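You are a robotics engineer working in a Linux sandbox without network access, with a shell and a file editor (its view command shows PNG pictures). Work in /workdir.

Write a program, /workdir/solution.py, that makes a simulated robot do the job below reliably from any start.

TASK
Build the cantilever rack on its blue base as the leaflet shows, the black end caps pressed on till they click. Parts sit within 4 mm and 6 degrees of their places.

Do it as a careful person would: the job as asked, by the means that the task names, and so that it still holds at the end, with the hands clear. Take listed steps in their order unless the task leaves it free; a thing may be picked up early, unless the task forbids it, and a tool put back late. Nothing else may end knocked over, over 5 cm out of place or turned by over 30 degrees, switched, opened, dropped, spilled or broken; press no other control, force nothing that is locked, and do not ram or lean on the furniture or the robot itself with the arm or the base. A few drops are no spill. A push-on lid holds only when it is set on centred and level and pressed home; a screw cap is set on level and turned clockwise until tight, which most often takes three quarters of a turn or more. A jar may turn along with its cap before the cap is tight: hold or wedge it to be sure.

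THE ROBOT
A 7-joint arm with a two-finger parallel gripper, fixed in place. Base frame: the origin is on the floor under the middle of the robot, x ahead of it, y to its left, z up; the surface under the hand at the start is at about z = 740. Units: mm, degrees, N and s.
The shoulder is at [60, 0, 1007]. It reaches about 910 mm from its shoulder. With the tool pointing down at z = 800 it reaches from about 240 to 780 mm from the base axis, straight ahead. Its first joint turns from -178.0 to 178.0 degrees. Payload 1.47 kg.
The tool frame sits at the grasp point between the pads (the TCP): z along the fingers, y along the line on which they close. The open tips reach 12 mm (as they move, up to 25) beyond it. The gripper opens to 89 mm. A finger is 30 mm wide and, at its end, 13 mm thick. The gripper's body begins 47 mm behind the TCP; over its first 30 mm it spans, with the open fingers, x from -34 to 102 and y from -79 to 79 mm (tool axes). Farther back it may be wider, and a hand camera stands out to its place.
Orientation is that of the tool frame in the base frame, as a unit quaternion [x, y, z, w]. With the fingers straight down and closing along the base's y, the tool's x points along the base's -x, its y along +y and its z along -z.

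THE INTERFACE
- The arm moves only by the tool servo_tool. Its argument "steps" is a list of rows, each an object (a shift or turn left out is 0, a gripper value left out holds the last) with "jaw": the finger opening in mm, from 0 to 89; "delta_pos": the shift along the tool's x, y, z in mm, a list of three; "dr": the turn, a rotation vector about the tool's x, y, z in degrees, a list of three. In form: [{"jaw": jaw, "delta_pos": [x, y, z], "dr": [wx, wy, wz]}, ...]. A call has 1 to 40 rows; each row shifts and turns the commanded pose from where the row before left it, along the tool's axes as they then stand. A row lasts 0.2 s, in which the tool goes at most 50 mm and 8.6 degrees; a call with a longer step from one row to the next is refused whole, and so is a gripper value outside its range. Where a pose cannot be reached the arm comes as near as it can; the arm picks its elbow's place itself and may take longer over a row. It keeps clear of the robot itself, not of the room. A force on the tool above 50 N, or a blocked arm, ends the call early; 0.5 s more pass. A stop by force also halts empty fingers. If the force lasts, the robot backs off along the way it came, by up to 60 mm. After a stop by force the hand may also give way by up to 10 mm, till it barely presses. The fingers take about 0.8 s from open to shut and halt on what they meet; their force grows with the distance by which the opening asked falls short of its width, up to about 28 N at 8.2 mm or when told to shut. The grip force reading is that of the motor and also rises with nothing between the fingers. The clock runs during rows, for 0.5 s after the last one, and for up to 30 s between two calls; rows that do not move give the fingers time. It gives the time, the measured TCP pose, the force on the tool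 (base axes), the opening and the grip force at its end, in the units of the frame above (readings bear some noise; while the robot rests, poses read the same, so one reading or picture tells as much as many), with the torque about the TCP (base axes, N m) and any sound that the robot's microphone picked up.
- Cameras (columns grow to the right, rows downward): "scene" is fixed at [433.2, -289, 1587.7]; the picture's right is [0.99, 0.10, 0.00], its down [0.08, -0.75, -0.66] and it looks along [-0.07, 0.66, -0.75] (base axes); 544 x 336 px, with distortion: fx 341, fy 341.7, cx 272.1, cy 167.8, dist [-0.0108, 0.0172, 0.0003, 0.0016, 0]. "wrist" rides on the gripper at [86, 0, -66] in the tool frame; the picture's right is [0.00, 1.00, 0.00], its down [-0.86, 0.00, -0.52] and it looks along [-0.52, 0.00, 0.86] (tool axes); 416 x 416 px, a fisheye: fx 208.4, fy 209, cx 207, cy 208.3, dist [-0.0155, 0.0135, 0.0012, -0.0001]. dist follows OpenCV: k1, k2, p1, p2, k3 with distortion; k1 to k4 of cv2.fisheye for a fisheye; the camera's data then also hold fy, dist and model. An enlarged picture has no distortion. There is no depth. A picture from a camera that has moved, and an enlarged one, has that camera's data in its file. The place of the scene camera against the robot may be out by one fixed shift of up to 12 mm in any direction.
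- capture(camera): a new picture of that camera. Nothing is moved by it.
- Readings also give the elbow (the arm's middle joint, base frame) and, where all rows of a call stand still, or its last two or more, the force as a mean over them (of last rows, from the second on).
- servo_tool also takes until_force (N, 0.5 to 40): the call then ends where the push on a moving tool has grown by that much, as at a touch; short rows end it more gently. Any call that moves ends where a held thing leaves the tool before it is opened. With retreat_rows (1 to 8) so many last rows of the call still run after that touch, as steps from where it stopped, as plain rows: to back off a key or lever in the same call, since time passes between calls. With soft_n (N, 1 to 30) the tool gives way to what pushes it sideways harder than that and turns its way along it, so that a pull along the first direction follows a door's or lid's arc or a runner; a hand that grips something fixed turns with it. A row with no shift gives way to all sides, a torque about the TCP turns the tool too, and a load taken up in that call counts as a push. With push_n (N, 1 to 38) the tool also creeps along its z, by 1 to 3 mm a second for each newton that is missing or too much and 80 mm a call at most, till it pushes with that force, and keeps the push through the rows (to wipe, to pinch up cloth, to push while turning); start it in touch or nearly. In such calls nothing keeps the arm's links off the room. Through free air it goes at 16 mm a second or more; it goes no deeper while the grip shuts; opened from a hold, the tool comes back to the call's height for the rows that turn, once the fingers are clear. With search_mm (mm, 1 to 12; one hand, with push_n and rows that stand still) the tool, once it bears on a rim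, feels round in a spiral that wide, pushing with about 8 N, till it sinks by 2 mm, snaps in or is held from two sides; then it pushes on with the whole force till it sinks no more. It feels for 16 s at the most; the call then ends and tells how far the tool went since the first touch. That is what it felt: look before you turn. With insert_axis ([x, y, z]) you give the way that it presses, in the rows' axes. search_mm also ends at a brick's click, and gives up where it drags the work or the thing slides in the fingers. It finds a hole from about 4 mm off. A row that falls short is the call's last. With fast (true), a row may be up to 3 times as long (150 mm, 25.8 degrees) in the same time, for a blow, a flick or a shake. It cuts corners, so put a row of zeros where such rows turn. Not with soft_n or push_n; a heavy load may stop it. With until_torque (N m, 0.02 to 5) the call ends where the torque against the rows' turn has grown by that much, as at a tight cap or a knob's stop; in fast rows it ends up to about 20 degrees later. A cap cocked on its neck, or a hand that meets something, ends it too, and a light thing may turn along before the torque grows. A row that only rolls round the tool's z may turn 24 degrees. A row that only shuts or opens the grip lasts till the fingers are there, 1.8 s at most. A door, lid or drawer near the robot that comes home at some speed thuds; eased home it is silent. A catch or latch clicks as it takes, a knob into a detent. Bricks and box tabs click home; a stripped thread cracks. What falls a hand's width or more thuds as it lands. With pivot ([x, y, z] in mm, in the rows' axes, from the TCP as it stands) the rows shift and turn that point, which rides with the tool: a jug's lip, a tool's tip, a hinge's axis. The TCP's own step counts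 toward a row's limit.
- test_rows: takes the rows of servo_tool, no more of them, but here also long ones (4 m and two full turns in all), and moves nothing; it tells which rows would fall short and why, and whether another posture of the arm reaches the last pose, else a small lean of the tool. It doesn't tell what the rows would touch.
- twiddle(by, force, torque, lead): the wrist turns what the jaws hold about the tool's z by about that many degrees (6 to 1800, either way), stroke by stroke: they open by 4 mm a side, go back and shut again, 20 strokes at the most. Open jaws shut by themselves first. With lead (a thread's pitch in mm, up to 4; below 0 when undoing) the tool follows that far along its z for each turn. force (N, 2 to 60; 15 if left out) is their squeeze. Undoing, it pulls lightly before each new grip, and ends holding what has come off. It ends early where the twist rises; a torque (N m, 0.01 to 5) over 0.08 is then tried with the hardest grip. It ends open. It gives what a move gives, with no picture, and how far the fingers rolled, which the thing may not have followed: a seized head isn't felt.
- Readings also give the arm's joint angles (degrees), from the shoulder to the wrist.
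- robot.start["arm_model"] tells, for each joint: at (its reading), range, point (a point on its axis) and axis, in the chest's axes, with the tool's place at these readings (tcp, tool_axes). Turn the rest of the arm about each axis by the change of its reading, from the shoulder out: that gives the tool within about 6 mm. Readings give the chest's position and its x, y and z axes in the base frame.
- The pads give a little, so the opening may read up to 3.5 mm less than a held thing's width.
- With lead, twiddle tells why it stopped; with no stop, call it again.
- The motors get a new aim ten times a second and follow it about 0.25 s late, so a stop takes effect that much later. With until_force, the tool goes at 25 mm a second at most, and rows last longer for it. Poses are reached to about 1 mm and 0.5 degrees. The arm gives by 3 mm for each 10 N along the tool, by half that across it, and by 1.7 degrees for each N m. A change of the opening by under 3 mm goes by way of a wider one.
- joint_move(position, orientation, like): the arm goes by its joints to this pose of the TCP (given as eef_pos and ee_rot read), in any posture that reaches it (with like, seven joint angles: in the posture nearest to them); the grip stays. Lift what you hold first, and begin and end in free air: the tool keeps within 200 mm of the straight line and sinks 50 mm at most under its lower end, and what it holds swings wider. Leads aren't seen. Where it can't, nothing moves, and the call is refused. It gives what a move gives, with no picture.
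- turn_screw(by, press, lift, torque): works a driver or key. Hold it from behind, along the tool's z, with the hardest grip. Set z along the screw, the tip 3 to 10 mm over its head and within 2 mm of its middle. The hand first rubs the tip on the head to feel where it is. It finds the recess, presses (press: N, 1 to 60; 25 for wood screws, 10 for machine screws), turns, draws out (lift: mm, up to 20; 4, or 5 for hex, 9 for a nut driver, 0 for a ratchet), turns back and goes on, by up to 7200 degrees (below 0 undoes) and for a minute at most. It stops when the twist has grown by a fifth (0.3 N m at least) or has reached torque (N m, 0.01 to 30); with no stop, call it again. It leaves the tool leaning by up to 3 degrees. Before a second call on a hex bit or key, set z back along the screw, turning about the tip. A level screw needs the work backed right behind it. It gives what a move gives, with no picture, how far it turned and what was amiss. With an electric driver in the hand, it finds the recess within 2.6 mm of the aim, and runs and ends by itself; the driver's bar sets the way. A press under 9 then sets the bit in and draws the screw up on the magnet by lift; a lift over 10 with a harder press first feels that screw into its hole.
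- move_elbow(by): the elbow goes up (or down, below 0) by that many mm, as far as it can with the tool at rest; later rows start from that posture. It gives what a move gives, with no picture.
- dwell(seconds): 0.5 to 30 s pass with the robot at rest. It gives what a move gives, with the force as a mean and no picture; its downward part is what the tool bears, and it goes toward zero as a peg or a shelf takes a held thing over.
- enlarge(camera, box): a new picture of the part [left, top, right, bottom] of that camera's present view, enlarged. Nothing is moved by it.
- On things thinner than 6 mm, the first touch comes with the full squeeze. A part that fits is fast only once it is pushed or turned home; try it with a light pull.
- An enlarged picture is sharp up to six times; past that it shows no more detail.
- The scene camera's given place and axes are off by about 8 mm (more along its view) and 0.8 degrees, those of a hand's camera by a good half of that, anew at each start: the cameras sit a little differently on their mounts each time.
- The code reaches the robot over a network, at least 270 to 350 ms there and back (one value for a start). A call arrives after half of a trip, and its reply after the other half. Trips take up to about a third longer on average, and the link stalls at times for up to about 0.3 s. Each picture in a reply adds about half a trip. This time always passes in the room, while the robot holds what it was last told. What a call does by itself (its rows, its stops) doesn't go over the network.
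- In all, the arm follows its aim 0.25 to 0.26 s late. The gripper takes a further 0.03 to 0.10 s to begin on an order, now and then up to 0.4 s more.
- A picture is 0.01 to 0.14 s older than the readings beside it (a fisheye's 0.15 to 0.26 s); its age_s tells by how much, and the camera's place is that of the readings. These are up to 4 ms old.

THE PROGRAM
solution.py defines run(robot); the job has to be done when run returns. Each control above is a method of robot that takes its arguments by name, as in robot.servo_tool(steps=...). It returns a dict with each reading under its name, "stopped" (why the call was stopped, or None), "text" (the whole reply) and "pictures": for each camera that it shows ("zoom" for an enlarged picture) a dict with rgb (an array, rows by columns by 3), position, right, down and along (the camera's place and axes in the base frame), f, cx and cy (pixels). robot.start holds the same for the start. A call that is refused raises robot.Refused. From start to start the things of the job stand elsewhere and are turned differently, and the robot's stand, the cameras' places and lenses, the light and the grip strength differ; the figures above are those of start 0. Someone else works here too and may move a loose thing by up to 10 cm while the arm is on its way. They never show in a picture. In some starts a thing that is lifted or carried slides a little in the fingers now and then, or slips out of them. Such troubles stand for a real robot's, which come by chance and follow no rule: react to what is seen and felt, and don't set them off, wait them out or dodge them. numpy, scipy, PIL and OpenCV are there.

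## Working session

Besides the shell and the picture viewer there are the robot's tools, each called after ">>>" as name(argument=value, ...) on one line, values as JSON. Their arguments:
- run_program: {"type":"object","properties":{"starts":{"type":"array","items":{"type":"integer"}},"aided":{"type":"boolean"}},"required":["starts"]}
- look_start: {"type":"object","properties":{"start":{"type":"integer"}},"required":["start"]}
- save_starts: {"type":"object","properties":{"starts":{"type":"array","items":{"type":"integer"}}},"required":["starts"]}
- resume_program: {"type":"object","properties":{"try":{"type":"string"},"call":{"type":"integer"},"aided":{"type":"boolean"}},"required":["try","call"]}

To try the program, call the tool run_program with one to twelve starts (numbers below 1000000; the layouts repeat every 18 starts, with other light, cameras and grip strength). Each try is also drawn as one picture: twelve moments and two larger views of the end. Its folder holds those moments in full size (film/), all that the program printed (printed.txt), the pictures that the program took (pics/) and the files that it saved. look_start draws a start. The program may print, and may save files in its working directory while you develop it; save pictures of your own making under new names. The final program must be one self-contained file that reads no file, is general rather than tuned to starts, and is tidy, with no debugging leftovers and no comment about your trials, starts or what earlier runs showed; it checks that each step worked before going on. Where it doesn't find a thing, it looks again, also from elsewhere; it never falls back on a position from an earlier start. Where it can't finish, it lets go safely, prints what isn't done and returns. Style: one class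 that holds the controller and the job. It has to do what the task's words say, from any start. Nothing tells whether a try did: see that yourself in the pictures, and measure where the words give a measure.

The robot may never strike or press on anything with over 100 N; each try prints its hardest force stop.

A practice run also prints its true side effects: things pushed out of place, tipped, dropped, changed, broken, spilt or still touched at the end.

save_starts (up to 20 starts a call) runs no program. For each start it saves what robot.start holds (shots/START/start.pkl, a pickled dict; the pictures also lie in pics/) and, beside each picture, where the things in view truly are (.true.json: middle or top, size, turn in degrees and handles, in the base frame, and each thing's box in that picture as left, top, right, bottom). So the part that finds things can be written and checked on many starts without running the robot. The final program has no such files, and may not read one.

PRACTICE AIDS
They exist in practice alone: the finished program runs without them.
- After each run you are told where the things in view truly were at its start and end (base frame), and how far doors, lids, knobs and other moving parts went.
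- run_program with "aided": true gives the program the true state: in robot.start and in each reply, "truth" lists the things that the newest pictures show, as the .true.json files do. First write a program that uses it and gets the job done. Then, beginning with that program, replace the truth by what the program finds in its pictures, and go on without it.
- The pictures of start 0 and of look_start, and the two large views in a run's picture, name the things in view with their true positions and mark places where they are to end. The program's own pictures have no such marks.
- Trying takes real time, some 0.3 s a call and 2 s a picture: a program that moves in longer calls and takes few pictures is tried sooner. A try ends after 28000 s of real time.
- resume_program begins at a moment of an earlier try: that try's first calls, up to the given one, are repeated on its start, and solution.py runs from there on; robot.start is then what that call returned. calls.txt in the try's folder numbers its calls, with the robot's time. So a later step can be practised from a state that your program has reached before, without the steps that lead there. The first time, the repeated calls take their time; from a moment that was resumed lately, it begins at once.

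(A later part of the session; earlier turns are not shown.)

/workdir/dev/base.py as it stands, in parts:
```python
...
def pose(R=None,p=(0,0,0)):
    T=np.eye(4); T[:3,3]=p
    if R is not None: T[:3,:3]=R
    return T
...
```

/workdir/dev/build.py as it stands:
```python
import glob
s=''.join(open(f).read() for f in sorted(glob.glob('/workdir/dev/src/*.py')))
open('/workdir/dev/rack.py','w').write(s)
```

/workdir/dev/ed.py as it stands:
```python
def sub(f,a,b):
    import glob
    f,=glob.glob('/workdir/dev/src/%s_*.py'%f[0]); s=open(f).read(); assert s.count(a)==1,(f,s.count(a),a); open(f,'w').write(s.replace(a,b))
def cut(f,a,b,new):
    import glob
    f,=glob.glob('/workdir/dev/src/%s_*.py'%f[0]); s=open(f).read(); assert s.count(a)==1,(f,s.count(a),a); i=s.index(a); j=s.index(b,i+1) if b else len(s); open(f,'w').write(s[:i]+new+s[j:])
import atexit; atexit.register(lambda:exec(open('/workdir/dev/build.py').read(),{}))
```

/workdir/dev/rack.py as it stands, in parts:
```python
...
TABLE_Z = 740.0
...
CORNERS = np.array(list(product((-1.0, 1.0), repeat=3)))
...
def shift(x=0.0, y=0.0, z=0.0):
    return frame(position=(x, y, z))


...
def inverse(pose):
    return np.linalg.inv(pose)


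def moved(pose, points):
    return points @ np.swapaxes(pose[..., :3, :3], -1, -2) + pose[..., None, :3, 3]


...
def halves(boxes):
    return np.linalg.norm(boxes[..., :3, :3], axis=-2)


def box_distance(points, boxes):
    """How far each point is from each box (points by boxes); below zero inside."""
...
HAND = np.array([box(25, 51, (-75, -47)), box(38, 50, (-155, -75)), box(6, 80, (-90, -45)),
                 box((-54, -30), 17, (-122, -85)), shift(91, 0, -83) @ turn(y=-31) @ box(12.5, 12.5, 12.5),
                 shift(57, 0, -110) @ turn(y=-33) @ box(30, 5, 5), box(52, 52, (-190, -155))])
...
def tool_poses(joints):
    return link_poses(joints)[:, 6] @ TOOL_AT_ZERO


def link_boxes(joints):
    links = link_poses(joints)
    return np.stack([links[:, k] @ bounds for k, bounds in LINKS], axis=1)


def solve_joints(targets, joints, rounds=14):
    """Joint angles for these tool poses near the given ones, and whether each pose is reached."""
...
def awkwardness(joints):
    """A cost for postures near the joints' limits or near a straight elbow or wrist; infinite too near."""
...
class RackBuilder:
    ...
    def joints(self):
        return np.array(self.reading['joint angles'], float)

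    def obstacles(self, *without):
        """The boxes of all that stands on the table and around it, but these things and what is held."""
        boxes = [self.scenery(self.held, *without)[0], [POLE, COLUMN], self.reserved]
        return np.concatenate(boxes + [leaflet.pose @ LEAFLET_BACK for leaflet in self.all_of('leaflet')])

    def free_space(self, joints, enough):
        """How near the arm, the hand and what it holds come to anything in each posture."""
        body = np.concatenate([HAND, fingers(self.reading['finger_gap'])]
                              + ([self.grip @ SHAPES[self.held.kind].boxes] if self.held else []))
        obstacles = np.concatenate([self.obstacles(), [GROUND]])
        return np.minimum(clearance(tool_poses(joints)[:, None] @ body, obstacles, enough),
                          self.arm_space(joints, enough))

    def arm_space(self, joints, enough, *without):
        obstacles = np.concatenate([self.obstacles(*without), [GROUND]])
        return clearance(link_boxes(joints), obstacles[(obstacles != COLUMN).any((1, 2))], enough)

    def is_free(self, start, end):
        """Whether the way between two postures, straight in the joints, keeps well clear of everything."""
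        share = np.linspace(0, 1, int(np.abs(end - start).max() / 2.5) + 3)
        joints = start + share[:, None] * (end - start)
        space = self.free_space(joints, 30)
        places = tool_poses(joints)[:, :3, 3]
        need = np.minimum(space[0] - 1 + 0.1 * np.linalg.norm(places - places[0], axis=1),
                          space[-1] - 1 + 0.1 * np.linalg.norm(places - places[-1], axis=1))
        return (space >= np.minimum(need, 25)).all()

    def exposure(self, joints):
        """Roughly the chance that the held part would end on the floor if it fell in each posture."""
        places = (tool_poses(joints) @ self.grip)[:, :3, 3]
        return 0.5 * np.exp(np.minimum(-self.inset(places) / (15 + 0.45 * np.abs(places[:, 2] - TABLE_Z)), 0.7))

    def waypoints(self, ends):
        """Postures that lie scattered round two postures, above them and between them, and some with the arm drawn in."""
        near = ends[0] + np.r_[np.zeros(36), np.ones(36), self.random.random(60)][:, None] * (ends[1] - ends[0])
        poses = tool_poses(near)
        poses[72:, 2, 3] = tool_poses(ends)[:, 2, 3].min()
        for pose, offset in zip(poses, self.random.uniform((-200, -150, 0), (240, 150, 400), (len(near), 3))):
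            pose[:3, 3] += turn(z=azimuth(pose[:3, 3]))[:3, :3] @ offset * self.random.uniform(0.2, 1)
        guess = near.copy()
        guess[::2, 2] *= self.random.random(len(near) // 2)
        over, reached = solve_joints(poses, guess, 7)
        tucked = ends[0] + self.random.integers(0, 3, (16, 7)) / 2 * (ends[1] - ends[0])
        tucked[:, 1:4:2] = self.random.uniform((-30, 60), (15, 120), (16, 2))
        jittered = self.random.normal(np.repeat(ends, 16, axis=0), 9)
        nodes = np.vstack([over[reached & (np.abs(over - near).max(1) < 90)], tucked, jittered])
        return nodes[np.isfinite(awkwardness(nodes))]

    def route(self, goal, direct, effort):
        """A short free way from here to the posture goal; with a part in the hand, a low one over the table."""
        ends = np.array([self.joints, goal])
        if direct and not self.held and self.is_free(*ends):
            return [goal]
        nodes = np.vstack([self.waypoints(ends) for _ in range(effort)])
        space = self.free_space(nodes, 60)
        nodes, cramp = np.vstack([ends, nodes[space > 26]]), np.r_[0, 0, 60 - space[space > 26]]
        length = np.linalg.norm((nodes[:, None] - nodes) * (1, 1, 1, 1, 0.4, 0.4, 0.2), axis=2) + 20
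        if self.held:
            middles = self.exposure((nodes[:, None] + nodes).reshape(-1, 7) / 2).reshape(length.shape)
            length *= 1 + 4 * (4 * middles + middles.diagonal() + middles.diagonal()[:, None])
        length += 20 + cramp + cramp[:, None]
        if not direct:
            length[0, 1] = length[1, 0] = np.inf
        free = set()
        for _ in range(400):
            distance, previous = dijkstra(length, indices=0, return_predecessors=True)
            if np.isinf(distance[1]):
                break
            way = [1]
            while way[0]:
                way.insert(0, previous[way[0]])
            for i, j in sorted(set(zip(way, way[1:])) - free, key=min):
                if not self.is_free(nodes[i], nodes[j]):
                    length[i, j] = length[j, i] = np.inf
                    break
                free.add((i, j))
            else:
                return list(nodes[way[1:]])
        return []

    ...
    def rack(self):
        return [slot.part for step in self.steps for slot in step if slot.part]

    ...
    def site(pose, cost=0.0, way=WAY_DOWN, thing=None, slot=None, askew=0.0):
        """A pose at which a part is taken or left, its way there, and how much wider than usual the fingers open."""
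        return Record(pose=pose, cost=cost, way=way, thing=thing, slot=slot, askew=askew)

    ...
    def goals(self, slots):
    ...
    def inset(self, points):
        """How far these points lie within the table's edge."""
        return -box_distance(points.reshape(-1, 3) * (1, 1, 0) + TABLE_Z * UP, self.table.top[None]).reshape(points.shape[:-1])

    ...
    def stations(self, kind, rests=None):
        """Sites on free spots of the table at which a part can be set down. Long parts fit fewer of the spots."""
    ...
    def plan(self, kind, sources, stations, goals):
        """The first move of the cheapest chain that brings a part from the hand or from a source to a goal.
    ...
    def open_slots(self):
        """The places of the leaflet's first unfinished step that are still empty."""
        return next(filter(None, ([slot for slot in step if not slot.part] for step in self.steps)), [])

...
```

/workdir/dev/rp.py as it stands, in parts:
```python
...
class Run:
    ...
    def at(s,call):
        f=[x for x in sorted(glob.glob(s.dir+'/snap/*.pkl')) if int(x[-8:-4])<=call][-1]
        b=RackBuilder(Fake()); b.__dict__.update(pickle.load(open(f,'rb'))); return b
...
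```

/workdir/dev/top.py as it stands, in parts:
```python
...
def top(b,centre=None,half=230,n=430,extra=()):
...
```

```bash
cd /workdir/dev; cat src/i_plan.py
```

```text
    # ------------------------------------------------------------ planning

    def loose(self, *kinds):
        return [thing for thing in self.things
                if thing.kind in (kinds or PARTS) and thing.slot is None and thing is not self.held]

    def rack(self):
        return [slot.part for step in self.steps for slot in step if slot.part]

    @staticmethod
    def site(pose, cost=0.0, way=WAY_DOWN, thing=None, slot=None, askew=0.0):
        """A pose at which a part is taken or left, its way there, and how much wider than usual the fingers open."""
        return Record(pose=pose, cost=cost, way=way, thing=thing, slot=slot, askew=askew)

    def is_clear(self, kind, pose, way, least, *without):
        """Whether a part has room on its way to this pose."""
        shifts = np.vstack([np.linspace(a, b, 5)[:-1] for a, b in zip(way, way[1:])])
        bodies = displaced(pose[None], shifts[None])[0][:, None] @ SHAPES[kind].boxes
        return clearance(bodies, self.obstacles(*without), least + 1).min() > least

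    def sources(self, thing, awkward):
        """The sites at which a part can be taken as it lies and lifted straight up.

        The awkward ones are lifted aslant, or have the hand askew, so that the closing fingers turn the part.
        """
        kind, pose = thing.kind, thing.pose
        cost = 2 * thing.tries + 25 * (not self.is_clear(kind, pose, WAY_DOWN, -3, thing))
        if kind == 'pin' and abs(pose[2, 2]) < 0.8:
            pose = pose @ turn(z=np.degrees(np.arctan2(pose[2, 1], pose[2, 0])))
        ways = [(WAY_DOWN, cost)]
        if awkward:
            slanted = [moved(turn(z=heading) @ turn(y=lean), WAY_DOWN) for heading in range(0, 360, 45) for lean in (25, 50)]
            ways += [(way, 2 * thing.tries + 3) for way in slanted if self.is_clear(kind, pose, way, -1.5, thing)]
        sites = [self.site(pose @ same, price, way, thing) for way, price in ways for same in SYMMETRIES.get(kind, [turn()])]
        spine = pose @ SPINES[kind][0]
        if awkward and abs(spine[2, 2]) < 0.8:
            reach = int(SHAPES[kind].reach / 35)
            for step, angle in product(range(-reach, reach + 1), (-40, -20, 20, 40)):
                middle = spine[:3, 3] + 28 * step * spine[:3, 2]
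                turned = shift(*middle) @ turn(z=angle) @ shift(*-middle) @ pose
                sites.append(self.site(turned, cost + 4 + abs(angle) / 4, thing=thing, askew=abs(angle)))
        return sites

    def goals(self, slots):
        sites = []
        for slot in slots:
            seat = seat_of(slot)
            if self.is_clear(slot.kind, seat, way_in(slot.kind, seat), -1, *self.rack()):
                sites += [self.site(seat @ same, slot.misses, way_in(slot.kind, seat), slot=slot)
                          for same in SYMMETRIES.get(slot.kind, [turn()])]
        return sites

    def inset(self, points):
        """How far these points lie within the table's edge."""
        return -box_distance(points.reshape(-1, 3) * (1, 1, 0) + TABLE_Z * UP, self.table.top[None]).reshape(points.shape[:-1])

    def roominess(self, points, reach, *without):
        """More for spots that have room for a thing, are easy to reach and lie far from anything tall."""
        boxes = np.concatenate([self.obstacles(*without), [self.steps[0][0].part.pose @ RACK_ROOM]])
        distance = box_distance(points, boxes)
        tall = moved(boxes, CORNERS)[:, :, 2].max(1) > TABLE_Z + 90
        inset = self.inset(points)
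        return (np.minimum(np.minimum(distance.min(1), inset - 25), reach + 40) + 0.2 * np.minimum(inset, 180)
                + np.interp(distance[:, tall].min(1), (0, 120, 250), (0, 40, 60)) - 0.4 * np.maximum(np.abs(radius(points) - 460) - 70, 0))

    def free_spots(self, reach, count):
        """The roomiest spots of the table, each with a cost for what it lacks against the best one."""
        cells = self.table.cells[::3, ::3].reshape(-1, 3)
        merit, spots = self.roominess(cells, reach), []
        best = merit.max()
        for _ in range(count):
            spots.append((cells[merit.argmax()], min((best - merit.max()) / 20, 4)))
            merit[np.linalg.norm(cells - spots[-1][0], axis=1) < 100] = -np.inf
        return spots

    def stations(self, kind, rests=None):
        """Sites on free spots of the table at which a part can be set down. Long parts fit fewer of the spots."""
        form = SHAPES[kind]
        spots = self.free_spots(min(form.reach, 70), 12 if form.reach > 100 else 5)
        sites = []
        for (spot, lack), (rest, cost), heading in product(spots, rests or RESTS[kind], range(0, 360, 30)):
            pose = turn(z=azimuth(spot) + heading) @ rest
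            pose[:3, 3] = spot - UP * moved(pose, form.vertices)[:, 2].min()
            sites.append(self.site(pose, cost + lack))
        bodies = np.array([site.pose for site in sites])[:, None] @ form.boxes
        inset = self.inset(moved(bodies, CORNERS)).min((1, 2))
        room = clearance(bodies, self.obstacles(), 25)
        return [site for site, free, gap in zip(sites, room, inset) if free > 20 and gap > 35]

    def drops(self, thing):
        """Sites at which a part can be let go just as it is turned now, on the table or a little above it."""
        return [self.site(shift(z=z) @ site.pose, site.cost + DROP + z / 2)
                for site in self.stations(thing.kind, [(frame(thing.pose[:3, :3]), 0)]) for z in (0, 6, 14)]

    def access(self, sites, grasps, widths):
        """What it costs to have the hand at each site with its grasp and width, and the arm's posture there."""
        tools = np.array([site.pose for site in sites]) @ grasps
        gaps = np.minimum(widths + PLAY + [site.askew for site in sites], WIDE_OPEN)
        sizes, which = np.unique(np.c_[gaps, gaps - widths], axis=0, return_inverse=True)
        hands = np.array([fingers(gap, stroke) for gap, stroke in sizes])[which]
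        cost, joints = np.zeros(len(sites)), np.zeros((len(sites), 7))
        ways = np.array([site.way for site in sites])
        back = standoff(tools)[:, :3, 3] - tools[:, :3, 3]
        inward = -40 * tools[:, :3, 2]
        path = displaced(tools, np.stack([ways[:, 2], ways[:, 1] / 2, ways[:, 1], ways[:, :2].mean(1), ways[:, 0],
                                          inward / 2, inward, back], axis=1))
        for thing in dict.fromkeys(site.thing for site in sites):
            solid = np.concatenate([self.obstacles(thing), [GROUND]])
            todo = np.flatnonzero([site.thing is thing for site in sites])
            for stages, (body, least, enough) in product((slice(1), slice(1, None)), ((hands, 1.2, 4), (HAND, 2, 16))):
                bodies = path[todo, stages, None] @ (HAND if body is HAND else body[todo, None])
                gap = clearance(bodies.reshape(len(todo), np.prod(bodies.shape[1:3]), 4, 4), solid, enough)
                cost[todo] += np.where(gap > least, enough / 7 * ((enough - gap) / (enough - least)) ** 2, np.inf)
                todo = todo[gap > least]
            todo = todo[[sites[k].askew > 0 for k in todo]]
            if len(todo):
                bodies = tools[todo, None] @ np.array([np.r_[fingers(gap), HAND] for gap in gaps[todo]])
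                cost[todo[clearance(bodies, thing.pose @ SHAPES[thing.kind].boxes, 2) < 1.5]] = np.inf
        todo = np.flatnonzero(np.isfinite(cost))
        joints[todo], price = postures(tools[todo])
        cost[todo] += price / 2 + sum(6 * (np.abs(joints[todo] - like).max(1, initial=0) < 12) for like in self.barred)
        for stage in (0, 4, 7):
            todo = np.flatnonzero(np.isfinite(cost))
            there, reached = solve_joints(path[todo, stage], joints[todo], 5)
            reached &= (np.abs(there - joints[todo]).max(1, initial=0) < 50) & (self.arm_space(there, 15) > 12)
            cost[todo] += np.where(reached, awkwardness(there) / 6, np.inf)
        return cost, joints

    def basic_costs(self, sites, grasps, widths, touches):
        """What each site costs with each grasp before any obstacle but the table is heeded."""
        poses = np.array([site.pose for site in sites])
        sizes, which = np.unique(widths, return_inverse=True)
        tips = np.array([fingers(width + PLAY)[:2] for width in sizes])[which]
        ends = np.concatenate([grasps[:, None] @ tips, grasps[:, None] @ HAND[1:5]], axis=1)
        corners = moved(ends, CORNERS).reshape(-1, 3).astype(np.float32)
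        ups, up = np.unique(poses[:, 2, :3].round(4), axis=0, return_inverse=True)
        lowest = np.array([(corners @ row).reshape(len(grasps), -1).min(1) for row in ups])[up] + poses[:, 2, 3:]
        slant = np.degrees(np.arccos(np.clip(-poses[:, 2, :3] @ grasps[:, :3, 2].T, -1, 1)))
        cost = np.array([site.cost for site in sites])[:, None] + (slant / 60) ** 2
        for row, site in zip(cost, sites):
            if site.askew:
                row[np.linalg.norm(moved(site.pose - site.thing.pose, touches), axis=1) > 7] = np.inf
                row[np.abs(grasps[:, :3, 1] @ SPINES[site.thing.kind][0][:3, 2]) > 0.5] = np.inf
        return np.where((lowest > TABLE_Z + 1.2) & (slant < 97), cost, np.inf)

    def plan(self, kind, sources, stations, goals):
        """The first move of the cheapest chain that brings a part from the hand or from a source to a goal.

        A link of the chain is a site and a grasp. Links start with a guessed cost, and those on the most
        promising chains are worked out until a whole chain is known.
        """
        if not goals or not (sources or self.held):
            return None
        grasps, widths, touches, quality = GRASPS[kind]
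        if self.held:
            grasps, widths, quality = np.r_[grasps, [inverse(self.grip)]], np.r_[widths, self.width], np.r_[quality, 0]
        sites = sources + stations + goals
        start, via, end = np.split(np.arange(len(sites)), np.cumsum([len(sources), len(stations)]))
        basic = self.basic_costs(sites, grasps, widths, touches) + quality
        for row, site in zip(basic, sources):
            for failed in self.failed[kind]:
                row += 4 * ((np.abs(site.pose @ grasps - site.thing.pose @ failed) @ (30, 30, 30, 1)).max(1) < 20)
        if self.held and self.held.tries > 1:
            basic[end, -1] += 10 * self.held.tries
        cost, known, joints = basic + 2.5, np.zeros(basic.shape, bool), {}
        while True:
            taken = np.r_[np.full(len(grasps) - 1, np.inf), 0] if self.held else cost[start].min(0)
            before, after = [taken], [cost[end].min(0)]
            for reach in (before, after) * 3:
                rest = (cost[via] + reach[-1]).min(1, keepdims=True) + 3
                reach.append(np.minimum(reach[-1], (cost[via] + rest).min(0, initial=np.inf)))
            through = cost.copy()
            through[start] += after[-1]
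            through[end] += before[-1]
            through[via] += 3 + np.minimum(before[-1] + (cost[via] + after[-1]).min(1, keepdims=True),
                                           after[-1] + (cost[via] + before[-1]).min(1, keepdims=True))
            total = (before[-1] + after[0]).min()
            if np.isinf(total):
                return None
            if not (~known & (through < total + 1e-6)).any():
                break
            order = np.argsort(np.where(known, np.inf, through), axis=None)[:250 + known.sum() // 4]
            i, j = np.unravel_index(order[(~known & np.isfinite(through)).ravel()[order]], cost.shape)
            price, posture = self.access([sites[k] for k in i], grasps[j], widths[j])
            cost[i, j], known[i, j] = basic[i, j] + price, True
            joints.update(zip(zip(i, j), posture))
        if self.held:
            j = len(grasps) - 1
            i = np.r_[via, end][through[np.r_[via, end], j].argmin()]
        else:
            i, j = np.unravel_index(through[start].argmin(), cost[start].shape)
        return Record(site=sites[i], grasp=grasps[j], width=widths[j], joints=joints[i, j], cost=total)

    def plan_from(self, things, stations, goals):
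        """A plan for one of these loose parts; an awkward one only if there is no other."""
        for awkward in (False, True) if things else ():
            move = self.plan(things[0].kind, [site for thing in things for site in self.sources(thing, awkward)],
                             stations, goals)
            if move:
                return move
        return None

    def plan_aside(self, thing):
        """A plan for taking a part to a free spot."""
        return self.plan_from([thing], [], self.stations(thing.kind) + self.drops(thing))

    def tracks(self, thing):
        """The strokes by which a part can be pushed freely towards the open, each with its gain in room."""
        form, pose = SHAPES[thing.kind], thing.pose
        middle, solid = moved(pose, form.centre[None])[0], self.obstacles(thing)
        least = min(clearance((shift(z=3) @ pose @ form.boxes)[None], solid, 0)[0], 0) - 1
        tracks = []
        for heading in range(0, 360, 10):
            strokes = np.arange(10, 91, 10)[:, None] * turn(z=heading)[:3, 0]
            free = clearance(displaced(pose[None], strokes[None] + 3 * UP)[0][:, None] @ form.boxes, solid, 0) > least
            free &= self.inset(middle + strokes) > min(self.inset(middle) - 2, 45)
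            free &= radius(middle + strokes) < max(radius(middle) + 10, 760)
            strokes = strokes[:free.cumprod().sum()][2::3]
            room = self.roominess(np.vstack([middle, middle + strokes]), form.reach, thing)
            tracks += [(stroke, gain) for stroke, gain in zip(strokes, room[1:] - room[0]) if gain > -20]
        return tracks

    def reaching_turns(self, thing):
        """Random poses of the hand about its shut fingertips in which it can reach the table next to a part."""
        angles = self.random.uniform((0, 0, -12), (360, 72, 12), (30000, 3))
        angles[:, 2] += 90 * self.random.integers(4, size=len(angles))
        turns = np.tile(np.eye(4), (len(angles), 1, 1))
        turns[:, :3, :3] = Rotation.from_euler('ZYZ', angles, degrees=True).as_matrix()
        turns = turns @ turn(x=180) @ shift(z=-fingertip(0))
        turns[:, 2, 3] -= moved(turns[:, None] @ fingers(0)[:4], CORNERS)[..., 2].min((1, 2))
        places = thing.pose[:3, 3] + SHAPES[thing.kind].reach * self.random.uniform(-1, 1, (len(turns), 1, 3)) * (1, 1, 0)
        tools = displaced(turns, places)[:, 0]
        good = np.flatnonzero(in_reach(tools))
        good = good[clearance(tools[good, None] @ HAND, np.concatenate([self.obstacles(thing), [GROUND]]), 4) > 3][:5000]
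        return turns[good[np.isfinite(postures(tools[good])[1])]]

    def plan_shove(self, thing):
        """A plan for shoving the rack a little away from a part that lies on the table hard by its base."""
        middle = moved(thing.pose, SHAPES[thing.kind].centre[None])
        rails = self.steps[0][0].part.pose @ SHAPES['base'].boxes[:4]
        distances = box_distance(middle, rails)[0]
        if self.shoves > 1 or distances.min() > 25 or middle[0, 2] > TABLE_Z + 20:
            return None
        nearest = moved(rails, np.clip(moved(inverse(rails), middle), -1, 1))[distances.argmin(), 0]
        way, turns = unit((nearest - middle[0]) * (1, 1, 0)), self.reaching_turns(thing)
        aside = self.random.uniform(-70, 70, (len(turns), 1, 1))
        tools = displaced(turns, np.r_[nearest[:2], TABLE_Z + 4] + aside * np.cross(UP, way))[:, 0]
        ahead = (moved(tools[:, None] @ fingers(0)[:4], CORNERS) - nearest) @ way
        tools = displaced(tools, -(ahead.max((1, 2)) + np.array([[3], [-1]])).T[..., None] * way)
        low = rails @ shift(z=-0.4)
        good = np.flatnonzero(clearance(tools[:, 1:] @ fingers(0)[:2], low, 1) < 0)[:600]
        if len(good) == 0:
            return None
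        sites = [self.site(np.eye(4), way=0 * WAY_DOWN)] * len(good)
        cost, joints = self.access(sites, tools[good, 0], np.full(len(good), -PLAY))
        cost += np.abs(aside[good, 0, 0]) / 15
        k = cost.argmin()
        return Record(tool=tools[good[k], 0], stroke=(28, 18)[self.shoves] * way, joints=joints[k]) if np.isfinite(cost[k]) else None

    def plan_push(self, thing):
        """A plan for pushing a part towards the open with the shut fingertips, chosen among random tries."""
        form, pose = SHAPES[thing.kind], thing.pose
        tracks = self.tracks(thing)
        turns = self.reaching_turns(thing) if tracks and self.pushes < 16 else []
        if len(turns) == 0:
            return None
        middle, tips = moved(pose, form.centre[None])[0], fingers(0)[:4]
        foot = moved(pose, form.vertices)[:, 2].min()
        sites, tools = [], []
        for k, n in self.random.integers((len(tracks), len(turns)), size=(8000, 2)):
            (stroke, gain), way = tracks[k], unit(tracks[k][0])
            aside, height = self.random.uniform((-18, foot + 2), (18, max(middle[2], foot + 5)))
            tools.append(shift(*np.r_[middle[:2], height] + aside * np.cross(UP, way)) @ turns[n])
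            cost = 7 * (1 + turns[n, 2, 2]) + abs(way @ turns[n, :3, 0]) + abs(aside) / 6 + (height - foot) / 6 - gain / 8
            sites.append(self.site(pose, cost, np.array([stroke + 40 * UP, stroke, 0 * UP]), thing))
        backs = unit(np.array([site.way[1] for site in sites]))[:, None] * np.arange(-form.reach - 35, 9, 3)[:, None]
        tools = displaced(np.array(tools), backs)
        size = halves(form.boxes[0])
        core = pose @ form.boxes[:1] @ np.diag(np.r_[(size - size.min() + 0.5) / size, 1])
        miss = clearance((tools[:, :, None] @ tips).reshape(len(sites), -1, 4, 4), core, 2)
        good = miss < 2
        gaps = clearance(tools.reshape(-1, 1, 4, 4) @ tips, pose @ form.boxes, 3).reshape(len(sites), -1)
        tools = tools[np.arange(len(sites)), (gaps < 2).argmax(1) - 1]
        for back in (0, 20, 40):
            good &= clearance(tools[:, None] @ shift(z=-back) @ np.r_[fingers(0), HAND], pose @ form.boxes, 2) > 1.5
        prices = np.where(good, [site.cost for site in sites] + np.maximum(miss + 1.5, 0), np.inf)
        for some in np.array_split(np.argsort(prices)[:good.sum()], 5) if good.sum() > 4 else ():
            grasps = inverse(pose) @ tools[some]
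            cost, joints = self.access([sites[k] for k in some], grasps, np.full(len(some), -PLAY))
            k = np.argmin(cost + prices[some])
            if np.isfinite(cost[k]):
                return Record(site=sites[some[k]], grasp=grasps[k], width=-PLAY, joints=joints[k], cost=cost[k])
        return None
```

```bash
cd /workdir/dev; export OMP_NUM_THREADS=1 OPENBLAS_NUM_THREADS=1; for r in 024_start159 024_start145 024_start157; do echo == $r; grep -n -B3 -A1 "no free way" ../runs/$r/log.txt | cut -c1-200 | head -40; done; cat rp.py | head -60
```

```text
== 024_start159
159-530 525s took [-0.  -0.1  0.2  0.1  0.1  0.1] 20.2 21.7
160-534 529s grip arm  [-0.5  0.5 -0.1 -0.9] 1.00 1.05 0.69 T[-0.8  1.2  0. ] tilt 16/16 G[-0. -1. 36.]
161-534 529s plan arm 0.1 [ 338. -360.  799.] [  0. -10.  35.] [-0.   0.3 -1. ] [-57.   4.  -0. 139.  25.  31. 102.] 
162:534 539s STUCK there is no free way
163-534 539s plan arm 7.1 [ 338. -360.  799.] [  0. -10.  35.] [-0.   0.3 -1. ] [-57.   4.  -0. 139.  25.  31. 102.] 
164:534 550s STUCK there is no free way
165-534 550s plan down 7.7 [354. 204. 750.] [  0. -10.  35.] [-0.   0.3 -1. ] [ 35.  23.   0. 119.  -0.  68.   0.] 
--
171-551 573s took [-0.3  0.1  0.3 -0.1  0.1 -0.3] 20.2 21.9
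172-555 576s grip arm  [-0.8  0.1  0.7  0.4] 0.72 0.81 0.78 T[-0.2  0.5 -0.7] tilt 16/15 G[18. -0. 13.]
173-555 577s plan arm 2.4 [ 338. -360.  799.] [ 0.  9. 20.] [-0.   0.5 -0.9] [-57.   8.  -0. 139.  60.  30.  69.] 
174:555 586s STUCK there is no free way
175-555 586s plan arm 9.4 [ 338. -360.  799.] [ 0.  9. 20.] [-0.   0.5 -0.9] [-57.   8.  -0. 139.  60.  30.  69.] 
176:555 595s STUCK there is no free way
177-555 595s plan down 10.5 [354. 204. 750.] [ 0.  9. 20.] [-0.   0.5 -0.9] [ 35.  34.   0. 108.  -0.  84.  -0.] 
--
194-602 684s took [ 0.4 -0.4  0.2  0.1 -0.1 -0. ] 20.0 22.0
195-606 690s grip arm  [-1.3  0.4  0.9 -0.1] 0.89 0.94 0.80 T[ 0.7  0.4 -0.1] tilt 15/15 G[-36.  -0.  32.]
196-606 690s plan arm 4.0 [ 338. -360.  799.] [  0. -36.  32.] [ 0. -0. -1.] [-56.   6.   0. 135.  -0.  39. 124.] 
197:606 699s STUCK there is no free way
198-606 699s plan arm 11.0 [ 338. -360.  799.] [  0. -36.  32.] [ 0. -0. -1.] [-56.   6.   0. 135.  -0.  39. 124.] 
199:606 709s STUCK there is no free way
200-606 709s plan down 12.9 [408. 168. 750.] [  0. -36.  32.] [ 0. -0. -1.] [ 36.  16.   0. 132. -17.  43. -36.] 
--
206-625 738s took [-0.2  0.5 -0.  -0.2 -0.2 -0.2] 20.0 21.7
207-629 742s grip arm  [ 2.2  0.4 -0.8 16.4] 0.94 1.06 0.76 T[-0.9 -0.7  0.2] tilt 16/16 G[-18.   1.   8.]
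208-629 742s plan arm 7.5 [ 338. -360.  799.] [-0.  8. 19.] [-0.   0.7 -0.7] [ -64.   10.    0.  140.   82.   40. -136.] 
209:629 764s STUCK there is no free way
210-629 764s plan arm 14.5 [ 338. -360.  799.] [-0.  8. 19.] [-0.   0.7 -0.7] [ -64.   10.    0.  140.   82.   40. -136.] 
211:629 784s STUCK there is no free way
212-629 785s plan down 13.9 [408. 168. 789.] [-0.  8. 19.] [-0.   0.7 -0.7] [ 49.  19.   0. 132. -48.  61. -31.] 
--
218-651 814s took [-0.2  0.   0.4  0.3  0.  -0.1] 20.0 21.8
219-655 817s grip arm  [-0.2  0.5 -1.2 -0.2] 0.68 0.84 0.88 T[-0.4 -0.3 -0.3] tilt 91/90 G[ 9.  1. 17.]
220-655 817s plan arm 8.9 [ 338. -360.  799.] [ 0. -6. 18.] [-0.   0.7 -0.7] [-66.   9.   0. 141.  81.  41.  44.] 
221:655 829s STUCK there is no free way
222-655 829s plan down 15.1 [408. 168. 789.] [ 0. -6. 18.] [-0.   0.7 -0.7] [ 49.  17.   0. 132. -47.  62. 148.] 
== 024_start145
179-545 646s took [ 0.1  0.3  0.6 -0.2 -0.1  0. ] 19.9 26.0
180-549 653s grip arm  [-0.7  0.2 -0.8  1.9] 0.53 0.62 0.75 T[ 0.2  1.  -0.1] tilt 90/90 G[ -1. -14.  19.]
181-549 653s plan arm 2.4 [459. 243. 956.] [19. -1. 13.] [-1.  0. -0.] [  3.  46.   0.  81.  57. 125. 132.] 
182:549 667s STUCK there is no free way
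183-549 668s plan arm 9.4 [459. 243. 956.] [19. -1. 13.] [-1.  0. -0.] [  3.  46.   0.  81.  57. 125. 132.] 
184:549 680s STUCK there is no free way
185-549 681s plan down 8.6 [ 78. 570. 750.] [19. -1. 13.] [-1.  0. -0.] [ 89.  32.  -0. 107.   0.  40. 121.] 
--
191-566 708s took [-0.2 -0.4  0.  -0.2 -0.1  0. ] 19.9 25.8
192-570 712s grip arm  [-0.2 -0.   0.8 -0.1] 0.87 0.88 0.84 T[-0.8  0.1 -0.7] tilt 89/90 G[ 1. 13. 19.]
193-570 713s plan arm 4.4 [459. 243. 956.] [19.  0. 13.] [-1.  0.  0.] [  3.  46.   0.  81.  58. 125. -48.] 
194:570 722s STUCK there is no free way
195-570 722s plan down 10.0 [ 78. 570. 750.] [19.  0. 13.] [-1.  0.  0.] [ 88.  36.   0. 101.  -0.  43. 119.] 
--
230-663 823s took [-0.4 -0.2 -0.1 -0.1 -0.1 -0. ] 19.8 25.8
231-667 827s grip arm  [-2.1 -0.1  0.8 -0.2] 0.50 0.65 0.72 T[-0.7 -0.3 -0.6] tilt 93/92 G[  6. -13.  20.]
232-667 827s plan arm 5.4 [459. 243. 956.] [20.  0. 13.] [-1.   0.3 -0. ] [ -0.  36.   0.  98.  64. 114. 130.] 
233:667 856s STUCK there is no free way
234-667 856s plan arm 12.4 [459. 243. 956.] [20.  0. 13.] [-1.   0.3 -0. ] [ -0.  36.   0.  98.  64. 114. 130.] 
235:667 882s STUCK there is no free way
236-667 883s plan down 15.4 [ 78. 570. 789.] [20.  0. 13.] [-1.   0.3 -0. ] [  61.   66.   60.  116. -123.  116.  144.] 
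== 024_start157
55-261 276s took [-0.6 -0.1  0.7  0.2 -0.  -0.1] 14.7 27.8
56-265 281s grip tie  [ 0.3 -0.3 -0.6  3.1] 0.59 0.71 0.85 T[-0.2  0.  -0.3] tilt 90/90 G[-36.  -0.  35.]
57-265 281s plan tie 4.1 [279. 483. 817.] [-37.   0.  34.] [-0.  0. -1.] [  69.   17.    0.  116.   -0.   47. -109.] 
58:265 288s STUCK there is no free way
59-265 289s plan tie 11.1 [279. 483. 817.] [-37.   0.  34.] [-0.  0. -1.] [  69.   17.    0.  116.   -0.   47. -109.] 
--
132-446 452s took [0.  0.4 0.1 0.1 0.2 0.3] 20.3 27.6
133-450 458s grip arm  [-0.3 -0.1  0.5 -0. ] 0.98 1.02 0.81 T[ 0.6 -0.  -0.6] tilt 10/10 G[ 7. -0. 20.]
134-450 458s plan arm 1.2 [367. 398. 800.] [-0.  2. 21.] [-0.   0.3 -1. ] [ 51.  13.  -0. 131.  22.  25. 123.] 
135:450 464s STUCK there is no free way
136-450 464s plan arm 2.1 [188. 402. 799.] [-0.  2. 21.] [-0.   0.3 -1. ] [ 73.   0.  -0. 150.  17.  16. 148.] 
--
155-506 538s took [ 0.6 -0.  -0.1 -0.2 -0.2 -0.3] 19.9 28.0
156-510 541s grip arm  [-0.9 -0.6 -0.3  0.6] 0.72 0.82 0.82 T[-1.1  0.2  0.7] tilt 16/16 G[19. -1. 11.]
157-510 542s plan arm 1.5 [367. 398. 800.] [-0. 10. 19.] [ 0.   0.5 -0.9] [ 52.  13.   0. 133.  65.  19.  84.] 
158:510 549s STUCK there is no free way
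159-510 549s plan arm 8.5 [367. 398. 800.] [-0. 10. 19.] [ 0.   0.5 -0.9] [ 52.  13.   0. 133.  65.  19.  84.] 
--
193-593 658s took [ 0.3  0.3 -0.3 -0.2 -0.   0.1] 20.2 27.5
194-597 664s grip arm  [-1.  -0.  -0.4 -0.7] 0.97 1.00 0.78 T[-0.1  0.7 -1. ] tilt 15/15 G[-12.  -1.  38.]
195-597 665s plan arm 1.0 [368. 398. 878.] [ -0. -13.  37.] [ 0. -0. -1.] [ 51.   8.   0. 117.  -0.  56. 143.] 
196:597 672s STUCK there is no free way
197-597 673s plan arm 2.5 [188. 402. 878.] [ -0. -13.  37.] [ 0. -0. -1.] [ 31. -10.  40. 134.   8.  54. 156.] 
--
217-648 726s took [-0.1 -0.6  0.4 -0.2  0.1  0. ] 19.7 28.0
218-652 731s grip arm  [-0.3 -0.1 -0.4 -0.8] 0.93 0.96 0.76 T[-0.6  0.6  0.8] tilt 15/16 G[11. -1. 32.]
219-652 731s plan arm 1.1 [368. 398. 878.] [-0.  2. 35.] [ 0.   0.3 -1. ] [ 50.   3.  -0. 126.  14.  40. 131.] 
220:652 739s STUCK there is no free way
221-652 739s plan arm 8.1 [368. 398. 878.] [-0.  2. 35.] [ 0.   0.3 -1. ] [ 50.   3.  -0. 126.  14.  40. 131.] 
from dv import *
import os
class Run:
    def __init__(s,name):
        s.dir=glob.glob(f'/workdir/runs/{name}*')[-1]; s.P,s.L=pickle.load(open(s.dir+'/data.pkl','rb'))
    def at(s,call):
        f=[x for x in sorted(glob.glob(s.dir+'/snap/*.pkl')) if int(x[-8:-4])<=call][-1]
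        b=RackBuilder(Fake()); b.__dict__.update(pickle.load(open(f,'rb'))); return b
    def views(s,b,a,c): return [b.make_view(p,p['gap']) for p in s.P if a<=p['call']<=c]
    def rgb(s,call): return min(s.P,key=lambda p:abs(p['call']-call))['rgb']
    def truth(s,call): return next(l['truth'] for l in s.L[call-1::-1] if l.get('truth'))
def dbg(): rack.DEBUG=print
class Done(Exception): pass
class Replay:
    class Refused(Exception): pass
    def __init__(s,r,k,end): s.r=r; s.k=k; s.end=end; s.start=dict(pictures=dict(wrist=dict(f=208.4,cx=207,cy=208.3,rgb=np.zeros((416,416,3))))); s.truth=None
    def __getattr__(s,name):
        def f(**a):
            if s.k>=s.end: raise Done('end')
            l=s.r.L[s.k]; s.k+=1
            if l['call']!=name: raise Done('diverged at %d: %s for %s'%(s.k,name,l['call']))
            if 'refused' in l: raise s.Refused(l['refused'])
            s.truth=l.get('truth') or s.truth
            return dict(l,pictures={'zoom':next((p for p in s.r.P if p['call']==s.k),None)})
        return f
def truthfn(get):
    def truth(kind,pose,tool=None):
        c=[x for x in get() or [] if x['name'].endswith(kind)]
        if not c: return ''
        p=pose[:3,3]+(31*UP if kind=='base' else 0); t=min(c,key=lambda x:np.linalg.norm(x['centre']-p))
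        e=(p-t['centre'])@(np.eye(3) if tool is None else tool[:3,:3])
        return 'T%s tilt %.0f/%.0f'%(e.round(1),np.degrees(np.arccos(np.clip(pose[2,2],-1,1))),t['tilt'])
    return truth
def replay(r,call,end=None,cls=None):
    f=[x for x in sorted(glob.glob(r.dir+'/snap/*.pkl')) if int(x[-8:-4])<call][-1]
    b=(cls or RackBuilder)(Fake()); b.__dict__.update(pickle.load(open(f,'rb'))); R=b.robot=Replay(r,int(f[-8:-4]),end or call)
    rack.TRUTH=truthfn(lambda:R.truth); rack.LOG=lambda *a:print(R.k,*a)
    try:
        while True:
            try: b.advance()
            except Stuck as e: print('STUCK',e)
    except Done as e: print(e)
    return b
```

```bash
cd /workdir/dev; export OMP_NUM_THREADS=1 OPENBLAS_NUM_THREADS=1; cat > t27.py <<'EOF'
from rp import *
from top import top
import sys
r=Run(sys.argv[1]); b=r.at(int(sys.argv[2])); rack.LOG=lambda *a:None; b.barred=[]
k=b.held.kind; m=b.plan(k,[],b.stations(k),b.goals(b.open_slots()))
tool=shift(*m.site.way[0])@m.site.pose@inverse(b.grip); g,ok=solve_joints(tool[None],m.joints[None]); g=g[0]
print(b.joints,g,tool[:3,3],'space',b.free_space(np.array([b.joints,g]),60),'arm',b.arm_space(np.array([b.joints,g]),60))
ends=np.array([b.joints,g]); N=b.waypoints(ends); sp=b.free_space(N,60); N=N[sp>26]; print(len(N),'to start',sum(b.is_free(ends[0],n) for n in N),'to goal',sum(b.is_free(n,g) for n in N))
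t0=time.time(); print([len(b.route(g,True,1)) for _ in range(6)],time.time()-t0)
if len(sys.argv)>3:
  for z in (10,30,60,100,150,200,250):
    j,ok=solve_joints((shift(z=z)@tool)[None],g[None]); print(z,j.round(),ok,b.free_space(j,60),b.arm_space(j,60),awkwardness(j),b.is_free(g,j[0]))
  cv2.imwrite('/tmp/m.png',top(b,tool[:3,3],500,700,extra=np.concatenate([link_boxes(g[None])[0],tool@HAND,link_boxes(b.joints[None])[0]]))[...,::-1])
EOF
for a in "024_start159 534" "024_start159 606" "024_start145 549" "024_start157 265" "024_start157 450" "024_start157 597"; do echo == $a; python3 t27.py $a; done;  python3 t27.py 024_start159 534 1
```

```text
== 024_start159 534
[ 32.    4.    2.2 134.1 -13.5  70.4 -17.5] [-61.97  -2.87  -0.12 141.25  22.4   36.65 100.01] [ 288.05 -360.33  862.8 ] space [28.42 30.  ] arm [60. 60.]
117 to start 94 to goal 8
[3, 0, 0, 0, 0, 0] 10.026870012283325
== 024_start159 606
[ 31.9   9.5   2.3 127.8   0.   58.   -0.4] [-60.53  -1.53  -0.09 138.01  -0.22  43.38 119.05] [ 262.37 -360.38  859.77] space [58.39 30.  ] arm [60. 60.]
115 to start 90 to goal 15
[0, 0, 0, 0, 0, 0] 10.280149698257446
== 024_start145 549
[82.3 51.2  0.8 64.  -0.1 64.6 -1. ] [  0.34  38.52  -0.06  88.97  54.55 126.81 130.14] [446.64 199.99 997.5 ] space [58.44 30.  ] arm [60. 60.]
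96 to start 49 to goal 34
[3, 0, 0, 0, 0, 0] 13.850147485733032
== 024_start157 265
[   2.1   40.9   75.   144.5   59.3   61.4 -144.5] [  70.87   20.81    0.02  102.01   -0.03   57.04 -107.56] [243.3  528.7  895.12] space [27.88  2.92] arm [27.88 60.  ]
77 to start 7 to goal 22
[4, 3, 3, 3, 0, 0] 6.315917253494263
== 024_start157 450
[ 79.5   9.2  23.4 133.1  34.6  39.6  73.1] [ 70.01 -11.95  -0.07 156.52  14.07  21.65 148.39] [187.52 363.8  849.16] space [34.26 30.  ] arm [45.56 60.  ]
97 to start 73 to goal 16
[2, 3, 2, 2, 3, 2] 1.1583240032196045
== 024_start157 597
[ 70.1  55.5  57.9  77.5 -36.1  83.   43.9] [ 48.55   0.1   -0.06 120.71  -0.12  59.42 139.75] [366.34 345.68 943.99] space [43.66 30.  ] arm [45.87 60.  ]
90 to start 47 to goal 27
[3, 0, 3, 3, 0, 3] 6.9717137813568115
[ 32.    4.    2.2 134.1 -13.5  70.4 -17.5] [-61.97  -2.87  -0.12 141.25  22.4   36.65 100.01] [ 288.05 -360.33  862.8 ] space [28.42 30.  ] arm [60. 60.]
117 to start 94 to goal 8
[3, 0, 0, 0, 0, 0] 10.059526920318604
10 [[-62.  -4.  -0. 141.  22.  38. 101.]] [ True] [29.99] [60.] [0.02] True
30 [[-63.  -6.  -0. 140.  20.  42. 103.]] [ True] [29.98] [60.] [0.02] True
60 [[-63.  -9.  -0. 137.  18.  47. 105.]] [ True] [29.96] [60.] [0.01] True
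100 [[-63. -13.  -0. 133.  17.  54. 107.]] [ True] [29.93] [60.] [0.01] True
150 [[-64. -15.  -0. 127.  15.  62. 109.]] [ True] [29.9] [47.02] [0.01] False
200 [[-64. -16.  -0. 120.  14.  70. 111.]] [ True] [40.36] [41.19] [0.01] False
250 [[-65. -16.  -0. 112.  14.  78. 113.]] [ True] [43.13] [43.13] [0.01] False
arm [560.  65. 751.] [0.01 0.27 0.96] r 503
arm [489. 130. 750.] [0.   0.26 0.96] r 448
arm [ 217. -272.  751.] [-0.    0.27  0.96] r 314
arm [ 454. -106.  774.] [ 0. -0.  1.] r 408
arm [ 385. -101.  759.] [-1. -0.  0.] r 340
```

```bash
cd /workdir/dev; export OMP_NUM_THREADS=1 OPENBLAS_NUM_THREADS=1; cat > /tmp/e.py <<'EOF'
from ed import *
cut('h','        need = np.minimum(space[0] - 1','    def exposure','''        need = [min(space[k] - 1, 16) + 0.1 * np.linalg.norm(places - places[k], axis=1) for k in (0, -1)]
        return (space >= np.minimum(np.minimum(*need), 25)).all()

''')
cut('h','    def exposure','    def waypoints','''    def hazard(self, joints):
        """Infinite in postures in which the hand is plainly in the way of something tall.

        Otherwise it is roughly the chance that a held part would end on the floor if it fell there.
        """
        tools, boxes = tool_poses(joints), self.obstacles()
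        tall = boxes[(moved(boxes, CORNERS)[..., 2].max(1) > TABLE_Z + 150) & (halves(boxes).max(1) > 30)]
        blocked = tools[:, 2, 3] < TABLE_Z + 20
        for back, reach in ((0, 22), (110, 50)):
            blocked |= box_distance(tools[:, :3, 3] - back * tools[:, :3, 2], tall).min(1) < reach
        if not self.held:
            return np.where(blocked, np.inf, 0)
        places = (tools @ self.grip)[:, :3, 3]
        fall = np.exp(np.minimum(-self.inset(places) / (15 + 0.45 * np.abs(places[:, 2] - TABLE_Z)), 0.7))
        return np.where(blocked, np.inf, fall / 2)

''')
cut('h','        length = np.linalg.norm((nodes[:, None] - nodes)','        if not direct:\n            length','''        first, second = np.triu_indices(len(nodes), 1)
        steps, length = nodes[second] - nodes[first], np.zeros((len(nodes),) * 2)
        risk = sum(self.hazard(nodes[first] + share * steps) for share in (0.2, 0.5, 0.8))
        length[first, second] = (np.linalg.norm(steps * (1, 1, 1, 1, 0.4, 0.4, 0.2), axis=1) + 20) * (1 + 8 * risk)
        length += length.T + 20 + cramp + cramp[:, None]
''')
sub('h','''                    length[i, j] = length[j, i] = np.inf
                    break''','''                    length[i, j] = length[j, i] = np.inf
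                    for k in {i, j} - {0, 1}:
                        length[k] += 6
                    break''')
EOF
PYTHONPATH=. python3 /tmp/e.py; grep -n exposure src/*.py; for a in "024_start159 534" "024_start159 606" "024_start145 549" "024_start157 265" "024_start157 450" "024_start157 597"; do echo == $a; python3 t27.py $a; done;  python3 t27.py 024_start159 534 1 >/dev/null
```

```text
== 024_start159 534
[ 32.    4.    2.2 134.1 -13.5  70.4 -17.5] [-61.97  -2.87  -0.12 141.25  22.4   36.65 100.01] [ 288.05 -360.33  862.8 ] space [28.42 30.  ] arm [60. 60.]
117 to start 96 to goal 9
[3, 3, 0, 3, 0, 3] 7.5054850578308105
== 024_start159 606
[ 31.9   9.5   2.3 127.8   0.   58.   -0.4] [-60.53  -1.53  -0.09 138.01  -0.22  43.38 119.05] [ 262.37 -360.38  859.77] space [58.39 30.  ] arm [60. 60.]
115 to start 90 to goal 17
[3, 3, 0, 3, 4, 3] 7.295773267745972
== 024_start145 549
[82.3 51.2  0.8 64.  -0.1 64.6 -1. ] [  0.34  38.52  -0.06  88.97  54.55 126.81 130.14] [446.64 199.99 997.5 ] space [58.44 30.  ] arm [60. 60.]
96 to start 49 to goal 36
[3, 2, 2, 2, 3, 3] 3.5078699588775635
== 024_start157 265
[   2.1   40.9   75.   144.5   59.3   61.4 -144.5] [  70.87   20.81    0.02  102.01   -0.03   57.04 -107.56] [243.3  528.7  895.12] space [27.88  2.92] arm [27.88 60.  ]
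77 to start 8 to goal 23
[3, 3, 3, 3, 4, 3] 3.406461477279663
== 024_start157 450
[ 79.5   9.2  23.4 133.1  34.6  39.6  73.1] [ 70.01 -11.95  -0.07 156.52  14.07  21.65 148.39] [187.52 363.8  849.16] space [34.26 30.  ] arm [45.56 60.  ]
97 to start 75 to goal 21
[2, 3, 2, 2, 2, 2] 1.0717499256134033
== 024_start157 597
[ 70.1  55.5  57.9  77.5 -36.1  83.   43.9] [ 48.55   0.1   -0.06 120.71  -0.12  59.42 139.75] [366.34 345.68 943.99] space [43.66 30.  ] arm [45.87 60.  ]
90 to start 47 to goal 30
[3, 3, 3, 3, 3, 3] 5.2158966064453125
```

View /tmp/m.png

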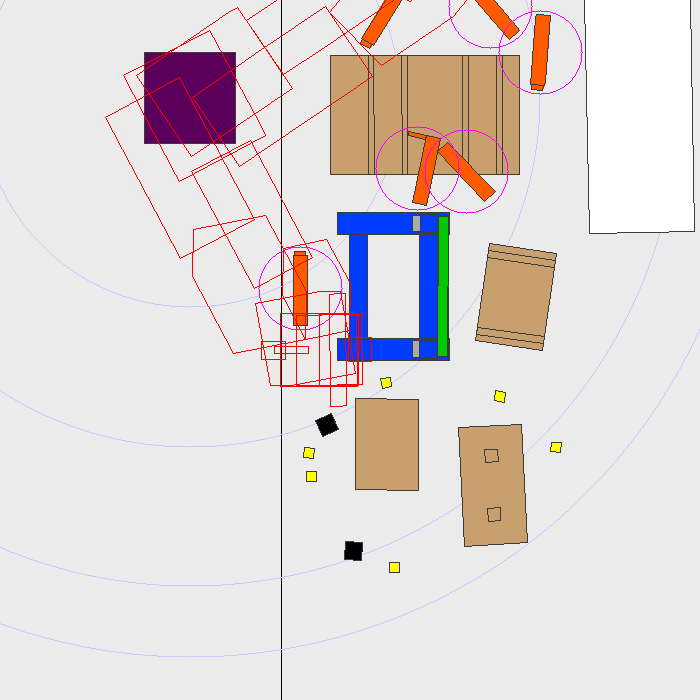

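```bash
cd /workdir/dev; export OMP_NUM_THREADS=1 OPENBLAS_NUM_THREADS=1; python3 mksol.py 3300; cat mksol.py; df -h /workdir | tail -1; du -sh ../runs
```

```text
# one file: library + recording proxy
import sys
lim=sys.argv[1] if len(sys.argv)>1 else '3600'
exec(open('/workdir/dev/build.py').read(),{})
r=open('/workdir/dev/rack.py').read(); d=open('/workdir/dev/devrun.py').read()
d=d[:d.index('def quick')].replace('import rack\nfrom rack import *\nfrom spy import *\n',"import types; rack=types.ModuleType('rack'); rack.Record=Record; Record.__module__='rack'; sys.modules['rack']=rack\n")
d=d.replace('rack.TRUTH=truth; rack.SHOW=show; rack.LOG=s.note=log;','globals().update(TRUTH=truth,SHOW=show,LOG=log); s.note=log;')
d=d[:d.index('def restore')]+d[d.index('class TimeUp'):]
open('/workdir/solution.py','w').write(r+open('/workdir/dev/spy.py').read()+d+'''
def run(robot):
    s,b=setup(robot,%s)
    try: b.run()
    except Exception: traceback.print_exc(file=sys.stdout)
    s.save(); print(len(s.pics),'real %%d cpu %%d'%%(time.time()-s.t0,time.process_time()-s.c0))
'''%lim)
/dev/vda        252G  7.5G   74G  10% /
5.6G	../runs
```

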